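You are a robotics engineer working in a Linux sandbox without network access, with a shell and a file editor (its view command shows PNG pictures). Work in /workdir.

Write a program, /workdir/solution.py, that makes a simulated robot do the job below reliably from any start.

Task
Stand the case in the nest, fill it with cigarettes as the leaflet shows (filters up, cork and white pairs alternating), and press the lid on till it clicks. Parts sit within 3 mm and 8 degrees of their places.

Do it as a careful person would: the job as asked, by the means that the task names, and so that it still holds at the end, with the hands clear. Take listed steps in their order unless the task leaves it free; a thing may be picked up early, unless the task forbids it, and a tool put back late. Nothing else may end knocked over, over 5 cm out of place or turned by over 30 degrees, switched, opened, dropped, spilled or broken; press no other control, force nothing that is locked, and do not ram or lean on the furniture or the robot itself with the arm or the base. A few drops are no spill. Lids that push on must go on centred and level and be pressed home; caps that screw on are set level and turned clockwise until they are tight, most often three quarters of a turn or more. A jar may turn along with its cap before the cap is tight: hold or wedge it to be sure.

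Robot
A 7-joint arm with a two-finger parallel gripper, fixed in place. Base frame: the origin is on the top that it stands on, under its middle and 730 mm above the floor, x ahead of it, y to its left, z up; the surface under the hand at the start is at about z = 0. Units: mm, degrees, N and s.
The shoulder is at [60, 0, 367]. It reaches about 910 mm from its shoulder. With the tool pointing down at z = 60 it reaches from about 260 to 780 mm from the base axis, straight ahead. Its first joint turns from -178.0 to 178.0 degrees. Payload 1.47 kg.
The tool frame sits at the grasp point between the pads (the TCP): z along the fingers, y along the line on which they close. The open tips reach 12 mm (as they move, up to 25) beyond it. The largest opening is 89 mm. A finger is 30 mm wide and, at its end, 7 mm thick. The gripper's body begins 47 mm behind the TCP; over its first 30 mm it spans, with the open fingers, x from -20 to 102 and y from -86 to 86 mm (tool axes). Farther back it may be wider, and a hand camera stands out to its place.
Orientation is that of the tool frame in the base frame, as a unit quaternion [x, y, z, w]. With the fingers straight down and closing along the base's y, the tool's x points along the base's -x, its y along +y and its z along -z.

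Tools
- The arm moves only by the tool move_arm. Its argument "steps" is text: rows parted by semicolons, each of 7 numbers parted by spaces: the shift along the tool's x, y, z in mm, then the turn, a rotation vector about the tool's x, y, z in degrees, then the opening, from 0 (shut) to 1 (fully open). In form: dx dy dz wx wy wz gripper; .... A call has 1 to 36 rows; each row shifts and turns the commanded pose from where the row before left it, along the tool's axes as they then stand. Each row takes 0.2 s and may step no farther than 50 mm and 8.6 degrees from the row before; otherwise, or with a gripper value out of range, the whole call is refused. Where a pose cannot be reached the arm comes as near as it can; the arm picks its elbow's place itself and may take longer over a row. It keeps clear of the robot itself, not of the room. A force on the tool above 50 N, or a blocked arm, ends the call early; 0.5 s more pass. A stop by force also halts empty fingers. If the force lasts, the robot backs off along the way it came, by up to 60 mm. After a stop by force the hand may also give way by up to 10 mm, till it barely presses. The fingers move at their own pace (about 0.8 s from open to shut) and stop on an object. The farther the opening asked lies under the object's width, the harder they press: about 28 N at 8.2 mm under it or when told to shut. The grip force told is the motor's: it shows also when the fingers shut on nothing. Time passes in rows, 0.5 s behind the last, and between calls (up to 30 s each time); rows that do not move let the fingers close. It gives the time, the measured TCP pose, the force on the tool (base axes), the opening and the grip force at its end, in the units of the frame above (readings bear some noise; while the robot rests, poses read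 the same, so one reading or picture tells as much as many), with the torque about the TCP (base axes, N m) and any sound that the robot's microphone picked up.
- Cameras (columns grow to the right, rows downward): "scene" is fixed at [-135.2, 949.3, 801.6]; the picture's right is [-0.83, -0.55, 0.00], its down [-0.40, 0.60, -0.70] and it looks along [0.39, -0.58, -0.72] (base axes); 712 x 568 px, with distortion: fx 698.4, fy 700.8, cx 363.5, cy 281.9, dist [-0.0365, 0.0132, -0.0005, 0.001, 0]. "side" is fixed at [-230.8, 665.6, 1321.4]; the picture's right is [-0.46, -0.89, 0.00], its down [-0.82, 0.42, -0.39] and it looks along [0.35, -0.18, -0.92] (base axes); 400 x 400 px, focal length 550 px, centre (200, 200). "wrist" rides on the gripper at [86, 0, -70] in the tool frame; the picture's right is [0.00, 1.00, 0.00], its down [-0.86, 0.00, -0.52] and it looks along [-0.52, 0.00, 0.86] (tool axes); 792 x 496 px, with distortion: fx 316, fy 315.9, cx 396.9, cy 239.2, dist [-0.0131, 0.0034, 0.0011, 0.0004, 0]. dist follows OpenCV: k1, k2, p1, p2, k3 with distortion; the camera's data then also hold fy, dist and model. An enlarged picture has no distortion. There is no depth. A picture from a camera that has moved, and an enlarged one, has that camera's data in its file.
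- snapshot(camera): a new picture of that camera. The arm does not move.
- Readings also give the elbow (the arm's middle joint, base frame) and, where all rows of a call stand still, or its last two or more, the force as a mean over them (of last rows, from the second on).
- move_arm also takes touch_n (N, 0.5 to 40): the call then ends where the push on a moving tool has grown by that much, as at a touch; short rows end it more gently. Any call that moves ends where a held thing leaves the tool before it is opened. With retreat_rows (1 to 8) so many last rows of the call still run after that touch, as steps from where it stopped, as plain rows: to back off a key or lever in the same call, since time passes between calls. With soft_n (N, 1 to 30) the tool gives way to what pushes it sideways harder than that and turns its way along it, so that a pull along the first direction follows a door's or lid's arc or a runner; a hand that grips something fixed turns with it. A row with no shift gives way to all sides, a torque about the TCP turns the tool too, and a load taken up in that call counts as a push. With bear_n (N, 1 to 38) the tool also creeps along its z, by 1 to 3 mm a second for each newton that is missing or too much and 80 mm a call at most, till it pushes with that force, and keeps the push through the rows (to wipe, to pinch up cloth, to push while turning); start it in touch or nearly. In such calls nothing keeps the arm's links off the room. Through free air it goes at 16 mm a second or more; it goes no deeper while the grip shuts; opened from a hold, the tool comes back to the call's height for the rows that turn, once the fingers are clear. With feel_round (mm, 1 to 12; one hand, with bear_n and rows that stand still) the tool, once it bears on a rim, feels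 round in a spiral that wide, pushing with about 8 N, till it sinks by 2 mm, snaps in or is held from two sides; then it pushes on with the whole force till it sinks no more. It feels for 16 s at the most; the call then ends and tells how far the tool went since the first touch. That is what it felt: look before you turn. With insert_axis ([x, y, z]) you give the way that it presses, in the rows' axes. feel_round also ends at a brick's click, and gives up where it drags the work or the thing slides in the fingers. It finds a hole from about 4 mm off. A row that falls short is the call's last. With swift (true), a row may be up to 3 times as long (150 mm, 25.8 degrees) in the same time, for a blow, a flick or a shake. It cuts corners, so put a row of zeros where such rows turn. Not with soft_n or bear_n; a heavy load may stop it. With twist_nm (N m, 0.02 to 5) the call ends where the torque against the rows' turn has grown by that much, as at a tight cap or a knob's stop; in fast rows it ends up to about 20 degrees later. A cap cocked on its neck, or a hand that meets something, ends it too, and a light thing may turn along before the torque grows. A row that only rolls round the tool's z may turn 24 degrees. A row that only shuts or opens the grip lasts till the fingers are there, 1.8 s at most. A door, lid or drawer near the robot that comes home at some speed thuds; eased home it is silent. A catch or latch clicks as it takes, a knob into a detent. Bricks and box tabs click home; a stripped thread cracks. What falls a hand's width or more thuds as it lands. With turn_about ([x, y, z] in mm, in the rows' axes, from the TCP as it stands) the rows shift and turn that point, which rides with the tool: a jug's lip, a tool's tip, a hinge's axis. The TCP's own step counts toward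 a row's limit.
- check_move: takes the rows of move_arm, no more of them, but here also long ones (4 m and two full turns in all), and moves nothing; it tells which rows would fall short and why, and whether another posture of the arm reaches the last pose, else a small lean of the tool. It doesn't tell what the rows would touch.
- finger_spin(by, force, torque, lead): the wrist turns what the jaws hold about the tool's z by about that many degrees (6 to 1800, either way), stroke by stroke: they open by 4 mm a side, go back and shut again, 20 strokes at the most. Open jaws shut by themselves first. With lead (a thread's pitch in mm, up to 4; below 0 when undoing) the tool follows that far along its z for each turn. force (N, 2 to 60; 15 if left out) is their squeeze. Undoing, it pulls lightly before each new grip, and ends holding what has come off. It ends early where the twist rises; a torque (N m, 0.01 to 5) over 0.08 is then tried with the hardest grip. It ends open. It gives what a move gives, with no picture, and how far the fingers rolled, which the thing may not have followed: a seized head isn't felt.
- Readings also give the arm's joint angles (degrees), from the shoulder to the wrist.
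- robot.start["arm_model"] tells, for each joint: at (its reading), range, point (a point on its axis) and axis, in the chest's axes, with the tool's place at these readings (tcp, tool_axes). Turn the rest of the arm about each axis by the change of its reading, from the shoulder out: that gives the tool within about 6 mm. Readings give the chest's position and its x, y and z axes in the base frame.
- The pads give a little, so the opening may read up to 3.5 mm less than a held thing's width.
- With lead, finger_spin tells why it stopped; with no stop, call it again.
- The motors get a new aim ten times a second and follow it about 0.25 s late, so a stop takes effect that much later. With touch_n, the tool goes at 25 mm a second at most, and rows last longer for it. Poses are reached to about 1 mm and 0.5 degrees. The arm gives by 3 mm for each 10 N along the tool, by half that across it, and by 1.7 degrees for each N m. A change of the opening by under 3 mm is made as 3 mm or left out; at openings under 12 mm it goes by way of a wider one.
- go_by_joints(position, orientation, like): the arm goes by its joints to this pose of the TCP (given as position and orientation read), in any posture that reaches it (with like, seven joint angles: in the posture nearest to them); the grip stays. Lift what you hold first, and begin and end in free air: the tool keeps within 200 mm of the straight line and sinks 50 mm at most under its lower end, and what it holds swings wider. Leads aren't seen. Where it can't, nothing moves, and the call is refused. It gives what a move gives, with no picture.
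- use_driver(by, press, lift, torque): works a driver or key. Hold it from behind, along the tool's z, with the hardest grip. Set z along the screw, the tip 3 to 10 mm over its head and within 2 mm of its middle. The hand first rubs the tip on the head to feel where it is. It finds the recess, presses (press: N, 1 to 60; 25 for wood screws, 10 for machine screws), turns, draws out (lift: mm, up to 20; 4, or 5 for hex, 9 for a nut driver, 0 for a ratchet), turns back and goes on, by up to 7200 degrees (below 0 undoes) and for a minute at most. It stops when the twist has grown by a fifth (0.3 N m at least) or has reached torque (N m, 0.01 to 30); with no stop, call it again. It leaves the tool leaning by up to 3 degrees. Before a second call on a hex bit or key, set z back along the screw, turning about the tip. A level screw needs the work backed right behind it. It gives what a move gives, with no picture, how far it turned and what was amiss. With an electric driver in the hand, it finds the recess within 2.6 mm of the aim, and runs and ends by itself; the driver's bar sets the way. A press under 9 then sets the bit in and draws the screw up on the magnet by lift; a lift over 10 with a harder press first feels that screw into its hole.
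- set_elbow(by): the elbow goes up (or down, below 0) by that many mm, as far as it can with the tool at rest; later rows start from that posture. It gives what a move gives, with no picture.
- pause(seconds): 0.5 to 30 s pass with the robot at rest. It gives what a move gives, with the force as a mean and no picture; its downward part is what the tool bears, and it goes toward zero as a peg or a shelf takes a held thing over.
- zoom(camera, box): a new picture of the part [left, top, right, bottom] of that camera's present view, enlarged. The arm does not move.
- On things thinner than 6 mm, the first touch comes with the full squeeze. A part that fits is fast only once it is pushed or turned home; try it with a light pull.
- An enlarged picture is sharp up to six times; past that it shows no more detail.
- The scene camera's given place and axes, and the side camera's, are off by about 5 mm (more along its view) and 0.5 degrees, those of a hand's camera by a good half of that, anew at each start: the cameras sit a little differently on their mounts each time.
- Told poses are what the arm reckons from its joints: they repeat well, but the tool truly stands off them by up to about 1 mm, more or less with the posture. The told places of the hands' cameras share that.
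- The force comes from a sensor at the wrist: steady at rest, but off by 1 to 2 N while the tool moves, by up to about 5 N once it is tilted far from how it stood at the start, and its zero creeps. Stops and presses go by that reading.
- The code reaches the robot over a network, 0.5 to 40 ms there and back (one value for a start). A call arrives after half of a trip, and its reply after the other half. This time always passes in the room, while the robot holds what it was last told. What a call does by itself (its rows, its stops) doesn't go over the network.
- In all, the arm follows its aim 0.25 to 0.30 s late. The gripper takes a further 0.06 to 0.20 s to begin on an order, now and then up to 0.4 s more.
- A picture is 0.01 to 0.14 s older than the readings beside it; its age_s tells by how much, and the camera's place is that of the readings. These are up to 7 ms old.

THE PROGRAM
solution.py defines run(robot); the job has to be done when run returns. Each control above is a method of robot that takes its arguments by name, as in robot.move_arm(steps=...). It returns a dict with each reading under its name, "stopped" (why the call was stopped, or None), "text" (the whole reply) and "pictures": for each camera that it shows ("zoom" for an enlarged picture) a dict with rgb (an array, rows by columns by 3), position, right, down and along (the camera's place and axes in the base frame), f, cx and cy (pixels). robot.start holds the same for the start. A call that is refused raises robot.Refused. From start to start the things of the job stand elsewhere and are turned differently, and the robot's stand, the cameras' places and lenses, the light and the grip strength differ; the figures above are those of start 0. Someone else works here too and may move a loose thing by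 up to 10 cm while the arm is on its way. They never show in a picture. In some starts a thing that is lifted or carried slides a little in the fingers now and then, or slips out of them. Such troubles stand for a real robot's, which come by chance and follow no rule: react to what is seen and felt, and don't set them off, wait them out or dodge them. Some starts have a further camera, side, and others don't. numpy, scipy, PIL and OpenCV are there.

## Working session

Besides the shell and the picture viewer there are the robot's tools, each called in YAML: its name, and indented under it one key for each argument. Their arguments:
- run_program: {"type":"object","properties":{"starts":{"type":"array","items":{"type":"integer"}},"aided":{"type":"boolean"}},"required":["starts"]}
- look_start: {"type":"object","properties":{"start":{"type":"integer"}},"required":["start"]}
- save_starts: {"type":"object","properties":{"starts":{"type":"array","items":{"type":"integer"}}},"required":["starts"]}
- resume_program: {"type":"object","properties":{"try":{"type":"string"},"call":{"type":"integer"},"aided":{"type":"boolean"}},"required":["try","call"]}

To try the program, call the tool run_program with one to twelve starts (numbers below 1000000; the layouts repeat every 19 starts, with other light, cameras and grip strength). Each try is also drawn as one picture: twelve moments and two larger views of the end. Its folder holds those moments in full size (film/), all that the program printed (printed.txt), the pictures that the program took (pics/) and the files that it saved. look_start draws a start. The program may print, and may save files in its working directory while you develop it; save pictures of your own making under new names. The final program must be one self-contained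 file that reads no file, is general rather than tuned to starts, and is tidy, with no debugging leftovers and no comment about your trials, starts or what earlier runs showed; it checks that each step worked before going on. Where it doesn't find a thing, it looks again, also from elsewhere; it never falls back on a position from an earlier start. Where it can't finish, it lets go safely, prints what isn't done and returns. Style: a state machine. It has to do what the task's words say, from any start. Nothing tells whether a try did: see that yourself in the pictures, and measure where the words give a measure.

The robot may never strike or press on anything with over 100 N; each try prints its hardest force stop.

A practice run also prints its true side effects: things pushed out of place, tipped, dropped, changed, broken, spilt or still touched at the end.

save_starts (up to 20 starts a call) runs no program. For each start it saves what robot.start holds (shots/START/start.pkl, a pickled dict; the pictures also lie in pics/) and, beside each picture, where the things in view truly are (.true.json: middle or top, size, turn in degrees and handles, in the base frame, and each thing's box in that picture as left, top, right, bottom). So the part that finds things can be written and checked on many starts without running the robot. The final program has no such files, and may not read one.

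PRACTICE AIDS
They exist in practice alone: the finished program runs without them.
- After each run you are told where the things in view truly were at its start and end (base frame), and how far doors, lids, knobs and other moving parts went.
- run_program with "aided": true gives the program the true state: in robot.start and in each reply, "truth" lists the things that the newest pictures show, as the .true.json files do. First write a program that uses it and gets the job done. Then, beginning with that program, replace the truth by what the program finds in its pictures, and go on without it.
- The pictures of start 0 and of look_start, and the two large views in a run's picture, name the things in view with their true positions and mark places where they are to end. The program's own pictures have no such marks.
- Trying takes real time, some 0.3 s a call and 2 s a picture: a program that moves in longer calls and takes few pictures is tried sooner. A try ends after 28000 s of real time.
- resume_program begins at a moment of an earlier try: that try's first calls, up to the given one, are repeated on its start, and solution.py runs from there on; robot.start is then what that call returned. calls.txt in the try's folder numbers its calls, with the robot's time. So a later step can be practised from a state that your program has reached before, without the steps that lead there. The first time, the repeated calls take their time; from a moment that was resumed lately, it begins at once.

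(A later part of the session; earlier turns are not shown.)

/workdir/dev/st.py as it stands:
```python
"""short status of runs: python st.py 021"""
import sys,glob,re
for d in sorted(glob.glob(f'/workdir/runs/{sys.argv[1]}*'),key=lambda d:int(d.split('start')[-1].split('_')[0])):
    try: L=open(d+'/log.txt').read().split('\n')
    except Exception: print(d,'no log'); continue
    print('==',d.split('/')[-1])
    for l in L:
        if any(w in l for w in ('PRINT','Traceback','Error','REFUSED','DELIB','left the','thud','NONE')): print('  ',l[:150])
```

run_program:
  starts: [30001,30117,31234,32345,33456,34567,35678,36789,37890,38901]
  aided: true

```text
start 30001: the program ran to its end; ended at 524 s after 325 calls; force stops 0; side effects: none; picture: runs/032_start30001/film.png
truly, at the start (base frame, mm): packing nest middle [264.0, 480.0, 18.0], turned -153.0 degrees; cigarette case middle [237.0, 216.0, 47.0], turned -38.0 degrees; cork-tipped cigarette middle [225.0, 730.0, 61.0], turned 90.0 degrees; cork-tipped cigarette middle [225.0, 675.0, 61.0], turned 90.0 degrees; cork-tipped cigarette middle [225.0, 620.0, 61.0], turned 90.0 degrees; cork-tipped cigarette middle [305.0, 730.0, 61.0], turned 90.0 degrees; cork-tipped cigarette middle [305.0, 675.0, 61.0], turned 90.0 degrees; cork-tipped cigarette middle [305.0, 620.0, 61.0], turned 90.0 degrees; white-tipped cigarette middle [305.0, 275.0, 61.0], turned 90.0 degrees; white-tipped cigarette middle [305.0, 225.0, 61.0], turned 90.0 degrees; white-tipped cigarette middle [305.0, 175.0, 61.0], turned 90.0 degrees; white-tipped cigarette middle [305.0, 125.0, 61.0], turned 90.0 degrees; case lid middle [380.0, 94.0, 18.0], turned -85.0 degrees
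truly, at the end (base frame, mm): packing nest middle [264.0, 480.0, 18.0], turned -153.0 degrees; cigarette case middle [264.0, 480.0, 50.0], turned -153.0 degrees; cork-tipped cigarette middle [289.0, 485.0, 68.0], turned 88.0 degrees; cork-tipped cigarette middle [267.0, 475.0, 68.0], turned 87.0 degrees; cork-tipped cigarette middle [244.0, 463.0, 68.0], turned 87.0 degrees; cork-tipped cigarette middle [283.0, 496.0, 68.0], turned 86.0 degrees; cork-tipped cigarette middle [261.0, 485.0, 68.0], turned 88.0 degrees; cork-tipped cigarette middle [239.0, 474.0, 68.0], turned 86.0 degrees; white-tipped cigarette middle [272.0, 491.0, 68.0], turned 117.0 degrees; white-tipped cigarette middle [278.0, 480.0, 68.0], turned 102.0 degrees; white-tipped cigarette middle [250.0, 479.0, 68.0], turned 131.0 degrees; white-tipped cigarette middle [255.0, 469.0, 68.0], turned 119.0 degrees; case lid middle [264.0, 480.0, 98.0], turned -154.0 degrees; case leaflet middle [534.0, 347.0, 133.0], turned -88.0 degrees; cork tip stand middle [264.0, 675.0, 23.0], turned -90.0 degrees; white tip stand middle [264.0, 200.0, 23.0], turned -90.0 degrees
Done: the case is filled and shut.
calls 326 cpu 99 mem 251

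start 30117: the program ran to its end; ended at 558 s after 328 calls; force stops 0; side effects: none; picture: runs/032_start30117/film.png
truly, at the start (base frame, mm): packing nest middle [456.0, 121.0, 18.0], turned -79.0 degrees; cigarette case middle [279.0, -61.0, 47.0], turned -157.0 degrees; cork-tipped cigarette middle [675.0, 357.0, 61.0], turned 45.0 degrees; cork-tipped cigarette middle [636.0, 318.0, 61.0], turned 45.0 degrees; cork-tipped cigarette middle [597.0, 279.0, 61.0], turned 45.0 degrees; cork-tipped cigarette middle [732.0, 301.0, 61.0], turned 45.0 degrees; cork-tipped cigarette middle [693.0, 262.0, 61.0], turned 45.0 degrees; cork-tipped cigarette middle [654.0, 223.0, 61.0], turned 45.0 degrees; white-tipped cigarette middle [410.0, -21.0, 61.0], turned 45.0 degrees; white-tipped cigarette middle [375.0, -57.0, 61.0], turned 45.0 degrees; white-tipped cigarette middle [339.0, -92.0, 61.0], turned 45.0 degrees; white-tipped cigarette middle [304.0, -127.0, 61.0], turned 45.0 degrees; case lid middle [396.0, -136.0, 24.0], turned 19.0 degrees; cork tip stand middle [665.0, 290.0, 23.0], turned -135.0 degrees; white tip stand middle [329.0, -46.0, 23.0], turned -135.0 degrees; case leaflet middle [705.0, -70.0, 133.0], turned -132.0 degrees
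truly, at the end (base frame, mm): packing nest middle [456.0, 121.0, 18.0], turned -79.0 degrees; cigarette case middle [456.0, 121.0, 50.0], turned -79.0 degrees; cork-tipped cigarette middle [455.0, 95.0, 68.0], turned 26.0 degrees; cork-tipped cigarette middle [451.0, 121.0, 68.0], turned 27.0 degrees; cork-tipped cigarette middle [445.0, 144.0, 68.0], turned 42.0 degrees; cork-tipped cigarette middle [467.0, 97.0, 68.0], turned 26.0 degrees; cork-tipped cigarette middle [463.0, 122.0, 68.0], turned 39.0 degrees; cork-tipped cigarette middle [457.0, 147.0, 68.0], turned 56.0 degrees; white-tipped cigarette middle [464.0, 110.0, 68.0], turned 57.0 degrees; white-tipped cigarette middle [453.0, 107.0, 68.0], turned 73.0 degrees; white-tipped cigarette middle [460.0, 134.0, 68.0], turned 71.0 degrees; case lid middle [456.0, 121.0, 98.0], turned -79.0 degrees; white tip stand middle [329.0, -46.0, 23.0], turned -135.0 degrees; case leaflet middle [705.0, -70.0, 133.0], turned -132.0 degrees; cork tip stand middle [665.0, 290.0, 23.0], turned -135.0 degrees
survey: the stands are not to be found
survey: the stands are not to be found
Done: the case is filled and shut.
calls 329 cpu 107 mem 254

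start 31234: the program ran to its end; ended at 476 s after 301 calls; force stops 0; side effects: none; picture: runs/032_start31234/film.png
truly, at the start (base frame, mm): packing nest middle [254.0, 407.0, 18.0], turned 85.0 degrees; cigarette case middle [363.0, 738.0, 41.0], turned 8.0 degrees; cork-tipped cigarette middle [325.0, 120.0, 61.0], turned -90.0 degrees; cork-tipped cigarette middle [325.0, 175.0, 61.0], turned -90.0 degrees; cork-tipped cigarette middle [325.0, 230.0, 61.0], turned -90.0 degrees; cork-tipped cigarette middle [245.0, 120.0, 61.0], turned -90.0 degrees; cork-tipped cigarette middle [245.0, 175.0, 61.0], turned -90.0 degrees; cork-tipped cigarette middle [245.0, 230.0, 61.0], turned -90.0 degrees; white-tipped cigarette middle [187.0, 599.0, 61.0], turned -96.0 degrees; white-tipped cigarette middle [192.0, 649.0, 61.0], turned -96.0 degrees; white-tipped cigarette middle [197.0, 698.0, 61.0], turned -96.0 degrees; white-tipped cigarette middle [203.0, 748.0, 61.0], turned -96.0 degrees; case lid middle [343.0, 657.0, 24.0], turned -31.0 degrees; cork tip stand middle [285.0, 175.0, 23.0], turned 90.0 degrees; muslin middle [287.0, -40.0, 22.0], its own corners [[280.0, -76.0, 1.0], [187.0, -72.0, 20.0], [351.0, -40.0, 42.0], [421.0, -56.0, 5.0]], 20% lying open
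truly, at the end (base frame, mm): packing nest middle [254.0, 407.0, 18.0], turned 85.0 degrees; cigarette case middle [255.0, 408.0, 50.0], turned -95.0 degrees; cork-tipped cigarette middle [249.0, 408.0, 68.0], turned -50.0 degrees; cork-tipped cigarette middle [247.0, 383.0, 68.0], turned -50.0 degrees; white-tipped cigarette middle [248.0, 396.0, 68.0], turned -125.0 degrees; white-tipped cigarette middle [260.0, 395.0, 68.0], turned -125.0 degrees; white-tipped cigarette middle [250.0, 420.0, 68.0], turned -124.0 degrees; white-tipped cigarette middle [262.0, 420.0, 68.0], turned -109.0 degrees; case lid middle [255.0, 408.0, 98.0], turned -94.0 degrees; case leaflet middle [15.0, 473.0, 133.0], turned 88.0 degrees; cork tip stand middle [285.0, 175.0, 23.0], turned 90.0 degrees; white tip stand middle [235.0, 669.0, 23.0], turned 84.0 degrees
Done: the case is filled and shut.
calls 302 cpu 91 mem 260

start 32345: the program ran to its end; ended at 513 s after 311 calls; force stops 0; side effects: none; picture: runs/032_start32345/film.png
truly, at the start (base frame, mm): packing nest middle [269.0, 354.0, 18.0], turned -39.0 degrees; cigarette case middle [217.0, 72.0, 47.0], turned -155.0 degrees; cork-tipped cigarette middle [231.0, 621.0, 61.0], turned 86.0 degrees; cork-tipped cigarette middle [228.0, 566.0, 61.0], turned 86.0 degrees; cork-tipped cigarette middle [224.0, 511.0, 61.0], turned 86.0 degrees; cork-tipped cigarette middle [311.0, 615.0, 61.0], turned 86.0 degrees; cork-tipped cigarette middle [307.0, 560.0, 61.0], turned 86.0 degrees; cork-tipped cigarette middle [304.0, 505.0, 61.0], turned 86.0 degrees; white-tipped cigarette middle [328.0, 166.0, 61.0], turned 82.0 degrees; white-tipped cigarette middle [320.0, 117.0, 61.0], turned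 82.0 degrees; white-tipped cigarette middle [313.0, 67.0, 61.0], turned 82.0 degrees; white-tipped cigarette middle [306.0, 18.0, 61.0], turned 82.0 degrees; case lid middle [376.0, 36.0, 24.0], turned -47.0 degrees; cork tip stand middle [267.0, 563.0, 23.0], turned -94.0 degrees
truly, at the end (base frame, mm): packing nest middle [269.0, 354.0, 18.0], turned -39.0 degrees; cigarette case middle [269.0, 353.0, 50.0], turned -40.0 degrees; cork-tipped cigarette middle [247.0, 364.0, 68.0], turned 80.0 degrees; cork-tipped cigarette middle [266.0, 349.0, 68.0], turned 81.0 degrees; cork-tipped cigarette middle [285.0, 333.0, 68.0], turned 65.0 degrees; cork-tipped cigarette middle [254.0, 373.0, 68.0], turned 80.0 degrees; cork-tipped cigarette middle [274.0, 358.0, 68.0], turned 81.0 degrees; cork-tipped cigarette middle [292.0, 343.0, 68.0], turned 65.0 degrees; white-tipped cigarette middle [264.0, 366.0, 68.0], turned 110.0 degrees; white-tipped cigarette middle [275.0, 341.0, 68.0], turned 125.0 degrees; case lid middle [269.0, 353.0, 98.0], turned -40.0 degrees; cork tip stand middle [267.0, 563.0, 23.0], turned -94.0 degrees; case leaflet middle [549.0, 255.0, 133.0], turned -92.0 degrees; white tip stand middle [277.0, 98.0, 23.0], turned -98.0 degrees
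Done: the case is filled and shut.
calls 312 cpu 92 mem 251

start 33456: the program ran to its end; ended at 640 s after 386 calls; force stops 0; side effects: none; picture: runs/032_start33456/film.png
truly, at the start (base frame, mm): packing nest middle [516.0, 153.0, 18.0], turned -6.0 degrees; cigarette case middle [335.0, -203.0, 42.0], turned 109.0 degrees; cork-tipped cigarette middle [675.0, 357.0, 61.0], turned 45.0 degrees; cork-tipped cigarette middle [636.0, 318.0, 61.0], turned 45.0 degrees; cork-tipped cigarette middle [597.0, 279.0, 61.0], turned 45.0 degrees; cork-tipped cigarette middle [732.0, 301.0, 61.0], turned 45.0 degrees; cork-tipped cigarette middle [693.0, 262.0, 61.0], turned 45.0 degrees; cork-tipped cigarette middle [654.0, 223.0, 61.0], turned 45.0 degrees; white-tipped cigarette middle [410.0, -21.0, 61.0], turned 45.0 degrees; white-tipped cigarette middle [375.0, -56.0, 61.0], turned 45.0 degrees; white-tipped cigarette middle [339.0, -92.0, 61.0], turned 45.0 degrees; white-tipped cigarette middle [304.0, -127.0, 61.0], turned 45.0 degrees; case lid middle [478.0, -60.0, 24.0], turned -13.0 degrees; white tip stand middle [329.0, -46.0, 23.0], turned -135.0 degrees; case leaflet middle [744.0, -32.0, 133.0], turned -133.0 degrees
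truly, at the end (base frame, mm): packing nest middle [516.0, 153.0, 18.0], turned -6.0 degrees; cigarette case middle [517.0, 153.0, 50.0], turned 174.0 degrees; cork-tipped cigarette middle [542.0, 145.0, 68.0], turned 38.0 degrees; cork-tipped cigarette middle [543.0, 156.0, 68.0], turned 99.0 degrees; white-tipped cigarette middle [530.0, 157.0, 68.0], turned 66.0 degrees; white-tipped cigarette middle [529.0, 146.0, 68.0], turned 82.0 degrees; white-tipped cigarette middle [506.0, 161.0, 68.0], turned 83.0 degrees; white-tipped cigarette middle [504.0, 148.0, 68.0], turned 95.0 degrees; case lid middle [517.0, 153.0, 98.0], turned 174.0 degrees; case leaflet middle [744.0, -32.0, 133.0], turned -133.0 degrees; cork tip stand middle [665.0, 290.0, 23.0], turned -135.0 degrees; white tip stand middle [329.0, -46.0, 23.0], turned -135.0 degrees
deliver: the thing slipped out of the fingers
Done: the case is filled and shut.
calls 387 cpu 149 mem 268

start 34567: the program ran to its end; ended at 583 s after 355 calls; force stops 0; side effects: none; picture: runs/032_start34567/film.png
truly, at the start (base frame, mm): packing nest middle [555.0, 98.0, 18.0], turned -125.0 degrees; cigarette case middle [506.0, -9.0, 23.0], turned 121.0 degrees; cork-tipped cigarette middle [683.0, 354.0, 61.0], turned 40.0 degrees; cork-tipped cigarette middle [641.0, 318.0, 61.0], turned 40.0 degrees; cork-tipped cigarette middle [599.0, 283.0, 61.0], turned 40.0 degrees; cork-tipped cigarette middle [734.0, 293.0, 61.0], turned 40.0 degrees; cork-tipped cigarette middle [692.0, 257.0, 61.0], turned 40.0 degrees; cork-tipped cigarette middle [650.0, 222.0, 61.0], turned 40.0 degrees; white-tipped cigarette middle [420.0, -43.0, 61.0], turned 37.0 degrees; white-tipped cigarette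 middle [380.0, -73.0, 61.0], turned 37.0 degrees; white-tipped cigarette middle [340.0, -103.0, 61.0], turned 37.0 degrees; white-tipped cigarette middle [300.0, -133.0, 61.0], turned 37.0 degrees; case lid middle [369.0, -162.0, 24.0], turned 76.0 degrees; white tip stand middle [336.0, -56.0, 23.0], turned -143.0 degrees; cork tip stand middle [667.0, 288.0, 23.0], turned -140.0 degrees; case leaflet middle [709.0, -51.0, 133.0], turned -133.0 degrees
truly, at the end (base frame, mm): packing nest middle [555.0, 98.0, 18.0], turned -125.0 degrees; cigarette case middle [555.0, 98.0, 50.0], turned 54.0 degrees; cork-tipped cigarette middle [564.0, 121.0, 68.0], turned 24.0 degrees; cork-tipped cigarette middle [550.0, 100.0, 68.0], turned 145.0 degrees; cork-tipped cigarette middle [535.0, 81.0, 68.0], turned 24.0 degrees; cork-tipped cigarette middle [574.0, 114.0, 68.0], turned 24.0 degrees; cork-tipped cigarette middle [560.0, 94.0, 68.0], turned 27.0 degrees; cork-tipped cigarette middle [546.0, 73.0, 68.0], turned 24.0 degrees; case lid middle [555.0, 98.0, 98.0], turned 54.0 degrees; case leaflet middle [709.0, -51.0, 133.0], turned -133.0 degrees; cork tip stand middle [665.0, 289.0, 23.0], turned -141.0 degrees; white tip stand middle [336.0, -56.0, 23.0], turned -143.0 degrees
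deliver: the thing slipped out of the fingers
deliver: the thing slipped out of the fingers
Done: the case is filled and shut.
calls 356 cpu 111 mem 255

start 35678: the program ran to its end; ended at 559 s after 329 calls; force stops 0; side effects: none; picture: runs/032_start35678/film.png
truly, at the start (base frame, mm): packing nest middle [256.0, 391.0, 18.0], turned -74.0 degrees; cigarette case middle [167.0, 690.0, 36.0], turned 79.0 degrees; cork-tipped cigarette middle [333.0, 127.0, 61.0], turned -88.0 degrees; cork-tipped cigarette middle [331.0, 182.0, 61.0], turned -88.0 degrees; cork-tipped cigarette middle [329.0, 237.0, 61.0], turned -88.0 degrees; cork-tipped cigarette middle [253.0, 125.0, 61.0], turned -88.0 degrees; cork-tipped cigarette middle [251.0, 180.0, 61.0], turned -88.0 degrees; cork-tipped cigarette middle [249.0, 235.0, 61.0], turned -88.0 degrees; white-tipped cigarette middle [245.0, 575.0, 61.0], turned -90.0 degrees; white-tipped cigarette middle [245.0, 625.0, 61.0], turned -90.0 degrees; white-tipped cigarette middle [245.0, 675.0, 61.0], turned -90.0 degrees; white-tipped cigarette middle [245.0, 725.0, 61.0], turned -90.0 degrees; case lid middle [306.0, 719.0, 29.0], turned 155.0 degrees; cork tip stand middle [291.0, 181.0, 23.0], turned 92.0 degrees; muslin middle [287.0, -40.0, 22.0], its own corners [[280.0, -76.0, 1.0], [187.0, -72.0, 20.0], [351.0, -40.0, 42.0], [421.0, -56.0, 5.0]], 20% lying open; case leaflet middle [-7.0, 446.0, 133.0], turned 88.0 degrees
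truly, at the end (base frame, mm): packing nest middle [256.0, 391.0, 18.0], turned -74.0 degrees; cigarette case middle [256.0, 392.0, 50.0], turned -74.0 degrees; cork-tipped cigarette middle [262.0, 393.0, 68.0], turned -53.0 degrees; cork-tipped cigarette middle [257.0, 365.0, 68.0], turned -59.0 degrees; cork-tipped cigarette middle [268.0, 370.0, 68.0], turned -75.0 degrees; cork-tipped cigarette middle [250.0, 390.0, 68.0], turned -70.0 degrees; white-tipped cigarette middle [246.0, 402.0, 68.0], turned -101.0 degrees; white-tipped cigarette middle [258.0, 405.0, 68.0], turned -101.0 degrees; white-tipped cigarette middle [253.0, 379.0, 68.0], turned -101.0 degrees; white-tipped cigarette middle [266.0, 383.0, 68.0], turned -98.0 degrees; case lid middle [256.0, 392.0, 98.0], turned 106.0 degrees; case leaflet middle [-7.0, 446.0, 133.0], turned 88.0 degrees; cork tip stand middle [291.0, 181.0, 23.0], turned 92.0 degrees; white tip stand middle [285.0, 650.0, 23.0], turned 90.0 degrees
Done: the case is filled and shut.
calls 330 cpu 95 mem 250

start 36789: the program ran to its end; ended at 512 s after 323 calls; force stops 0; side effects: none; picture: runs/032_start36789/film.png
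truly, at the start (base frame, mm): packing nest middle [504.0, 165.0, 18.0], turned -13.0 degrees; cigarette case middle [365.0, -145.0, 18.0], turned 17.0 degrees; cork-tipped cigarette middle [672.0, 413.0, 61.0], turned 42.0 degrees; cork-tipped cigarette middle [631.0, 377.0, 61.0], turned 42.0 degrees; cork-tipped cigarette middle [590.0, 340.0, 61.0], turned 42.0 degrees; cork-tipped cigarette middle [725.0, 353.0, 61.0], turned 42.0 degrees; cork-tipped cigarette middle [684.0, 317.0, 61.0], turned 42.0 degrees; cork-tipped cigarette middle [643.0, 281.0, 61.0], turned 42.0 degrees; white-tipped cigarette middle [424.0, 41.0, 61.0], turned 38.0 degrees; white-tipped cigarette middle [384.0, 11.0, 61.0], turned 38.0 degrees; white-tipped cigarette middle [345.0, -20.0, 61.0], turned 38.0 degrees; white-tipped cigarette middle [305.0, -50.0, 61.0], turned 38.0 degrees; case lid middle [344.0, 54.0, 29.0], turned -107.0 degrees; filter flannel middle [228.0, -231.0, 20.0], its own corners [[216.0, -227.0, 1.0], [112.0, -239.0, 10.0], [132.0, -261.0, 41.0], [358.0, -275.0, 1.0]], 26% lying open; white tip stand middle [340.0, 27.0, 23.0], turned -142.0 degrees; case leaflet middle [701.0, -5.0, 133.0], turned -136.0 degrees
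truly, at the end (base frame, mm): packing nest middle [504.0, 165.0, 18.0], turned -13.0 degrees; cigarette case middle [504.0, 164.0, 50.0], turned 167.0 degrees; cork-tipped cigarette middle [478.0, 163.0, 68.0], turned 32.0 degrees; cork-tipped cigarette middle [502.0, 158.0, 68.0], turned 36.0 degrees; cork-tipped cigarette middle [527.0, 152.0, 68.0], turned 33.0 degrees; cork-tipped cigarette middle [481.0, 176.0, 68.0], turned 36.0 degrees; cork-tipped cigarette middle [506.0, 170.0, 68.0], turned 33.0 degrees; cork-tipped cigarette middle [530.0, 165.0, 68.0], turned 34.0 degrees; white-tipped cigarette middle [493.0, 173.0, 68.0], turned 45.0 degrees; white-tipped cigarette middle [491.0, 161.0, 68.0], turned 46.0 degrees; white-tipped cigarette middle [517.0, 167.0, 68.0], turned 62.0 degrees; white-tipped cigarette middle [515.0, 155.0, 68.0], turned 62.0 degrees; case lid middle [504.0, 164.0, 98.0], turned -12.0 degrees; case leaflet middle [701.0, -5.0, 133.0], turned -136.0 degrees; white tip stand middle [340.0, 27.0, 23.0], turned -142.0 degrees; cork tip stand middle [657.0, 347.0, 23.0], turned -138.0 degrees
Done: the case is filled and shut.
calls 324 cpu 96 mem 272

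start 37890: the program ran to its end; ended at 502 s after 311 calls; force stops 0; side effects: none; picture: runs/032_start37890/film.png
truly, at the start (base frame, mm): packing nest middle [216.0, 423.0, 18.0], turned 44.0 degrees; cigarette case middle [190.0, 193.0, 47.0], turned -56.0 degrees; cork-tipped cigarette middle [225.0, 730.0, 61.0], turned 90.0 degrees; cork-tipped cigarette middle [225.0, 675.0, 61.0], turned 90.0 degrees; cork-tipped cigarette middle [225.0, 620.0, 61.0], turned 90.0 degrees; cork-tipped cigarette middle [305.0, 730.0, 61.0], turned 90.0 degrees; cork-tipped cigarette middle [305.0, 675.0, 61.0], turned 90.0 degrees; cork-tipped cigarette middle [305.0, 620.0, 61.0], turned 90.0 degrees; white-tipped cigarette middle [305.0, 275.0, 61.0], turned 90.0 degrees; white-tipped cigarette middle [305.0, 225.0, 61.0], turned 90.0 degrees; white-tipped cigarette middle [305.0, 175.0, 61.0], turned 90.0 degrees; white-tipped cigarette middle [305.0, 125.0, 61.0], turned 90.0 degrees; case lid middle [342.0, 76.0, 24.0], turned -163.0 degrees; cork tip stand middle [265.0, 675.0, 23.0], turned -90.0 degrees
truly, at the end (base frame, mm): packing nest middle [216.0, 423.0, 18.0], turned 44.0 degrees; cigarette case middle [217.0, 424.0, 50.0], turned 44.0 degrees; cork-tipped cigarette middle [204.0, 402.0, 68.0], turned 90.0 degrees; cork-tipped cigarette middle [221.0, 419.0, 68.0], turned 89.0 degrees; cork-tipped cigarette middle [238.0, 436.0, 68.0], turned 89.0 degrees; cork-tipped cigarette middle [194.0, 410.0, 68.0], turned 89.0 degrees; cork-tipped cigarette middle [212.0, 429.0, 68.0], turned 90.0 degrees; cork-tipped cigarette middle [230.0, 446.0, 68.0], turned 89.0 degrees; white-tipped cigarette middle [213.0, 410.0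, 68.0], turned 119.0 degrees; white-tipped cigarette middle [221.0, 436.0, 68.0], turned 134.0 degrees; white-tipped cigarette middle [230.0, 428.0, 68.0], turned 134.0 degrees; case lid middle [217.0, 424.0, 98.0], turned 45.0 degrees; white tip stand middle [265.0, 200.0, 23.0], turned -90.0 degrees; case leaflet middle [545.0, 387.0, 133.0], turned -87.0 degrees; cork tip stand middle [265.0, 675.0, 23.0], turned -90.0 degrees
Done: the case is filled and shut.
calls 312 cpu 92 mem 259

start 38901: the program ran to its end; ended at 616 s after 364 calls; force stops 0; side effects: none; picture: runs/032_start38901/film.png
truly, at the start (base frame, mm): packing nest middle [483.0, 139.0, 18.0], turned -62.0 degrees; cigarette case middle [485.0, -108.0, 18.0], turned 72.0 degrees; cork-tipped cigarette middle [673.0, 349.0, 61.0], turned 44.0 degrees; cork-tipped cigarette middle [633.0, 310.0, 61.0], turned 44.0 degrees; cork-tipped cigarette middle [593.0, 272.0, 61.0], turned 44.0 degrees; cork-tipped cigarette middle [728.0, 291.0, 61.0], turned 44.0 degrees; cork-tipped cigarette middle [689.0, 253.0, 61.0], turned 44.0 degrees; cork-tipped cigarette middle [649.0, 215.0, 61.0], turned 44.0 degrees; white-tipped cigarette middle [406.0, -37.0, 61.0], turned 48.0 degrees; white-tipped cigarette middle [372.0, -74.0, 61.0], turned 48.0 degrees; white-tipped cigarette middle [339.0, -111.0, 61.0], turned 48.0 degrees; white-tipped cigarette middle [305.0, -148.0, 61.0], turned 48.0 degrees; case lid middle [392.0, 30.0, 27.0], turned -102.0 degrees; case leaflet middle [734.0, -43.0, 133.0], turned -135.0 degrees; white tip stand middle [326.0, -66.0, 23.0], turned -132.0 degrees; cork tip stand middle [661.0, 282.0, 23.0], turned -136.0 degrees
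truly, at the end (base frame, mm): packing nest middle [483.0, 139.0, 18.0], turned -62.0 degrees; cigarette case middle [483.0, 140.0, 50.0], turned 118.0 degrees; cork-tipped cigarette middle [466.0, 159.0, 68.0], turned 44.0 degrees; cork-tipped cigarette middle [478.0, 137.0, 68.0], turned 29.0 degrees; cork-tipped cigarette middle [489.0, 114.0, 68.0], turned 29.0 degrees; cork-tipped cigarette middle [477.0, 164.0, 68.0], turned 44.0 degrees; cork-tipped cigarette middle [489.0, 142.0, 68.0], turned 28.0 degrees; cork-tipped cigarette middle [501.0, 120.0, 68.0], turned 44.0 degrees; white-tipped cigarette middle [483.0, 154.0, 68.0], turned 72.0 degrees; white-tipped cigarette middle [471.0, 148.0, 68.0], turned 73.0 degrees; white-tipped cigarette middle [495.0, 131.0, 68.0], turned 88.0 degrees; white-tipped cigarette middle [483.0, 125.0, 68.0], turned 88.0 degrees; case lid middle [483.0, 140.0, 98.0], turned -62.0 degrees; case leaflet middle [734.0, -43.0, 133.0], turned -135.0 degrees; white tip stand middle [326.0, -66.0, 23.0], turned -132.0 degrees; cork tip stand middle [661.0, 282.0, 23.0], turned -136.0 degrees
Done: the case is filled and shut.
calls 365 cpu 112 mem 247
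```

```bash
cd /workdir/dev && python chk.py 032; python st.py 032; head -30 ../runs/032_start30117/log.txt; ls ../runs/032_start30117/pics | head -20
```

```text
032_start30001 cwcwccwcwc lid 98.0 0 {}
032_start30117 cwcwccwcwc lid 98.0 0 {}
032_start31234 cwcwccwcwc lid 98.0 0 {}
032_start32345 cwcwccwcwc lid 98.0 0 {}
032_start33456 cwcwccwcwc lid 98.0 0 {}
032_start34567 cwcwccwcwc lid 98.0 0 {}
032_start35678 cwcwccwcwc lid 98.0 0 {}
032_start36789 cwcwccwcwc lid 98.0 0 {}
032_start37890 cwcwccwcwc lid 98.0 0 {}
032_start38901 cwcwccwcwc lid 98.0 0 {}
== 032_start30001
   [271] choose lid 2 NONE 1.7s
   [271] choose lid 36 NONE 2.9s
   [325] PRINT Done: the case is filled and shut.
== 032_start30117
   [8] PRINT survey: the stands are not to be found
   [17] PRINT survey: the stands are not to be found
   [328] PRINT Done: the case is filled and shut.
== 032_start31234
   [301] PRINT Done: the case is filled and shut.
== 032_start32345
   [311] PRINT Done: the case is filled and shut.
== 032_start33456
   [200]   REPLY move_arm stopped in row 6: the held thing left the tool [686.1, 262.3, 289.4] | thud [-0.3, -0.4, 0.1] 3.9
   [201] PRINT deliver: the thing slipped out of the fingers
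   [386] PRINT Done: the case is filled and shut.
== 032_start34567
   [118]   REPLY move_arm stopped in row 8: the held thing left the tool [582.3, 155.7, 239.8] | thud [-0.1, 0.1, -0.4] 3.8
   [119] PRINT deliver: the thing slipped out of the fingers
   [295] choose lid 2 NONE 1.3s
   [302]   REPLY move_arm stopped in row 29: the held thing left the tool [426.9, 316.4, 90.4] | thud [1.1, -1.2, 0.0] 63.3
   [303] PRINT deliver: the thing slipped out of the fingers
   [355] PRINT Done: the case is filled and shut.
== 032_start35678
   [273] choose lid 2 NONE 0.2s
   [273] choose lid 36 NONE 0.0s
   [329] PRINT Done: the case is filled and shut.
== 032_start36789
   [269] choose lid 2 NONE 1.2s
   [269] choose lid 36 NONE 1.2s
   [323] PRINT Done: the case is filled and shut.
== 032_start37890
   [311] PRINT Done: the case is filled and shut.
== 032_start38901
   [51] choose case 2 NONE 0.4s
   [51] choose case 36 NONE 0.2s
   [69] choose case 2 NONE 0.5s
   [311] choose lid 2 NONE 1.6s
   [311] choose lid 36 NONE 6.7s
   [364] PRINT Done: the case is filled and shut.
[8] PRINT survey: the stands are not to be found
[17] PRINT survey: the stands are not to be found
[21] untwist [ 82.6  -7.2   2.6 123.4   0.7  35.8  -0.5]
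[36] suggest nest [455. 121.  18.] [799.  70.  18.] 5.5s err [-0.6 -0.2 -0. ] tilt 0
[36] suggest case [280. -62.  45.] [ 392. -135.   38.] 7.4s err [ 1.1 -0.7 -1.9] tilt 0
[36] suggest lid [ 396. -138.   23.] [ 279. -332.   32.] 5.3s err [-0.1 -1.8 -1.2] tilt 107
[44] untwist [ 13.3   8.5   1.  141.8  -0.1  29.8 -76. ]
[48] calib nest [455.3 121.2  18. ] tilt 0.0 moved [0. 0. 0.] 0.0deg q0.99 m0.99 err [-0.7  0.2  0. ] tilt 0
[48]   cam [-2.5  2.5 -5. ] [ 3.  4. -3.]
[49]   scene nest q0.82
[53] untwist [24.3 20.2  0.2 96.7  0.1 48.1 18.9]
[55] idstand cork stand [664.9 290.1  23. ] tilt 0.0 moved [ 0.8  1.1 -0. ] 0.3deg q0.82 m0.97 err [-0.1  0.1 -0. ] tilt 0
[59] idstand white stand [329.7 -46.3  23. ] tilt 0.1 moved [-1.2  0.2 -0. ] 1.4deg q0.79 m0.93 err [ 0.7 -0.3 -0. ] tilt 0
[63] identify lid [ 396.6 -136.    25.2] tilt 107.4 moved [0.7 1.8 2.4] 3.6deg q0.91 m1.02 err [ 0.6 -0.   1.2] tilt 107
[67] identify case [279.6 -61.6  48.2] tilt 0.1 moved [-0.4  0.1  3.2] 3.3deg q0.94 m0.66 err [ 0.6 -0.6  1.2] tilt 0
[67] choose case 2 w72/88 skew 0 lean 0/0 head -67/12 to [455.3 121.2  14. ] 0.6s
[69] confirm case [279.4 -61.5  48.1] tilt 0.4 moved [-0.3  0.1 -0.1] 0.4deg q0.98 m0.60 err [ 0.4 -0.5  1.1] tilt 0
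[72] grip True 70.9
[76]   target nest [455.2 121.3  18.1] tilt 0.0 moved [-0.1  0.2  0.1] 0.0deg q1.00 m0.99 err [-0.8  0.3  0.1] tilt 0
[77]   scene nest q0.97
[77]   held(2) case [454.6 120.6 105.7] tilt 1.2 moved [ 0.1 -0.5 -2.3] 1.1deg q0.82 m0.79 err [-0.4  0.6  0.7] tilt 1
[80]   target nest [455.  121.6  18.1] tilt 0.0 moved [-0.2  0.2  0.1] 0.0deg q0.97 m0.97 err [-1.   0.6  0.1] tilt 0
[81]   scene nest q0.96
[81]   held(2) case [455.6 121.5  83.2] tilt 0.1 moved [-0.1 -0.2  0.3] 0.2deg q0.91 m0.82 err [0.6 0.5 1.2] tilt 0
[83]   REPLY move_arm stopped in row 13: touch [455.6, 122.4, 78.7] | None [0.7, -0.3, 1.0] 70.9
[84] lowered case [455.3 121.7  15.5] [ 0.4 -0.5  0.6]
[88] untwist [ -6.2   1.7  23.4 137.2  -1.   42.5   6. ]
[92] identify case [455.  121.4  51.3] tilt 0.2 moved [-0.3 -0.3 -0.2] 0.4deg q0.89 m0.86 err [-0.   0.4  1.3] tilt 0
[92] choose cork cigarette 24 w8/24 skew 0 lean 0/0 head 30/27 to [443.5 144.9  60.3] 0.1s
[94] racked cork cigarette [596.9 279.3  61. ] tilt 0.1 moved [-0.8  0.3  0. ] 0.1deg q0.98 m0.77 err [-0.1  0.3 -0. ] tilt 0
000_scene.json
000_scene.png
000_side.json
000_side.png
000_wrist.json
000_wrist.png
004_wrist.json
004_wrist.png
006_wrist.json
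006_wrist.png
008_wrist.json
008_wrist.png
009_scene.json
009_scene.png
014_wrist.json
014_wrist.png
017_wrist.json
017_wrist.png
019_wrist.json
019_wrist.png
```

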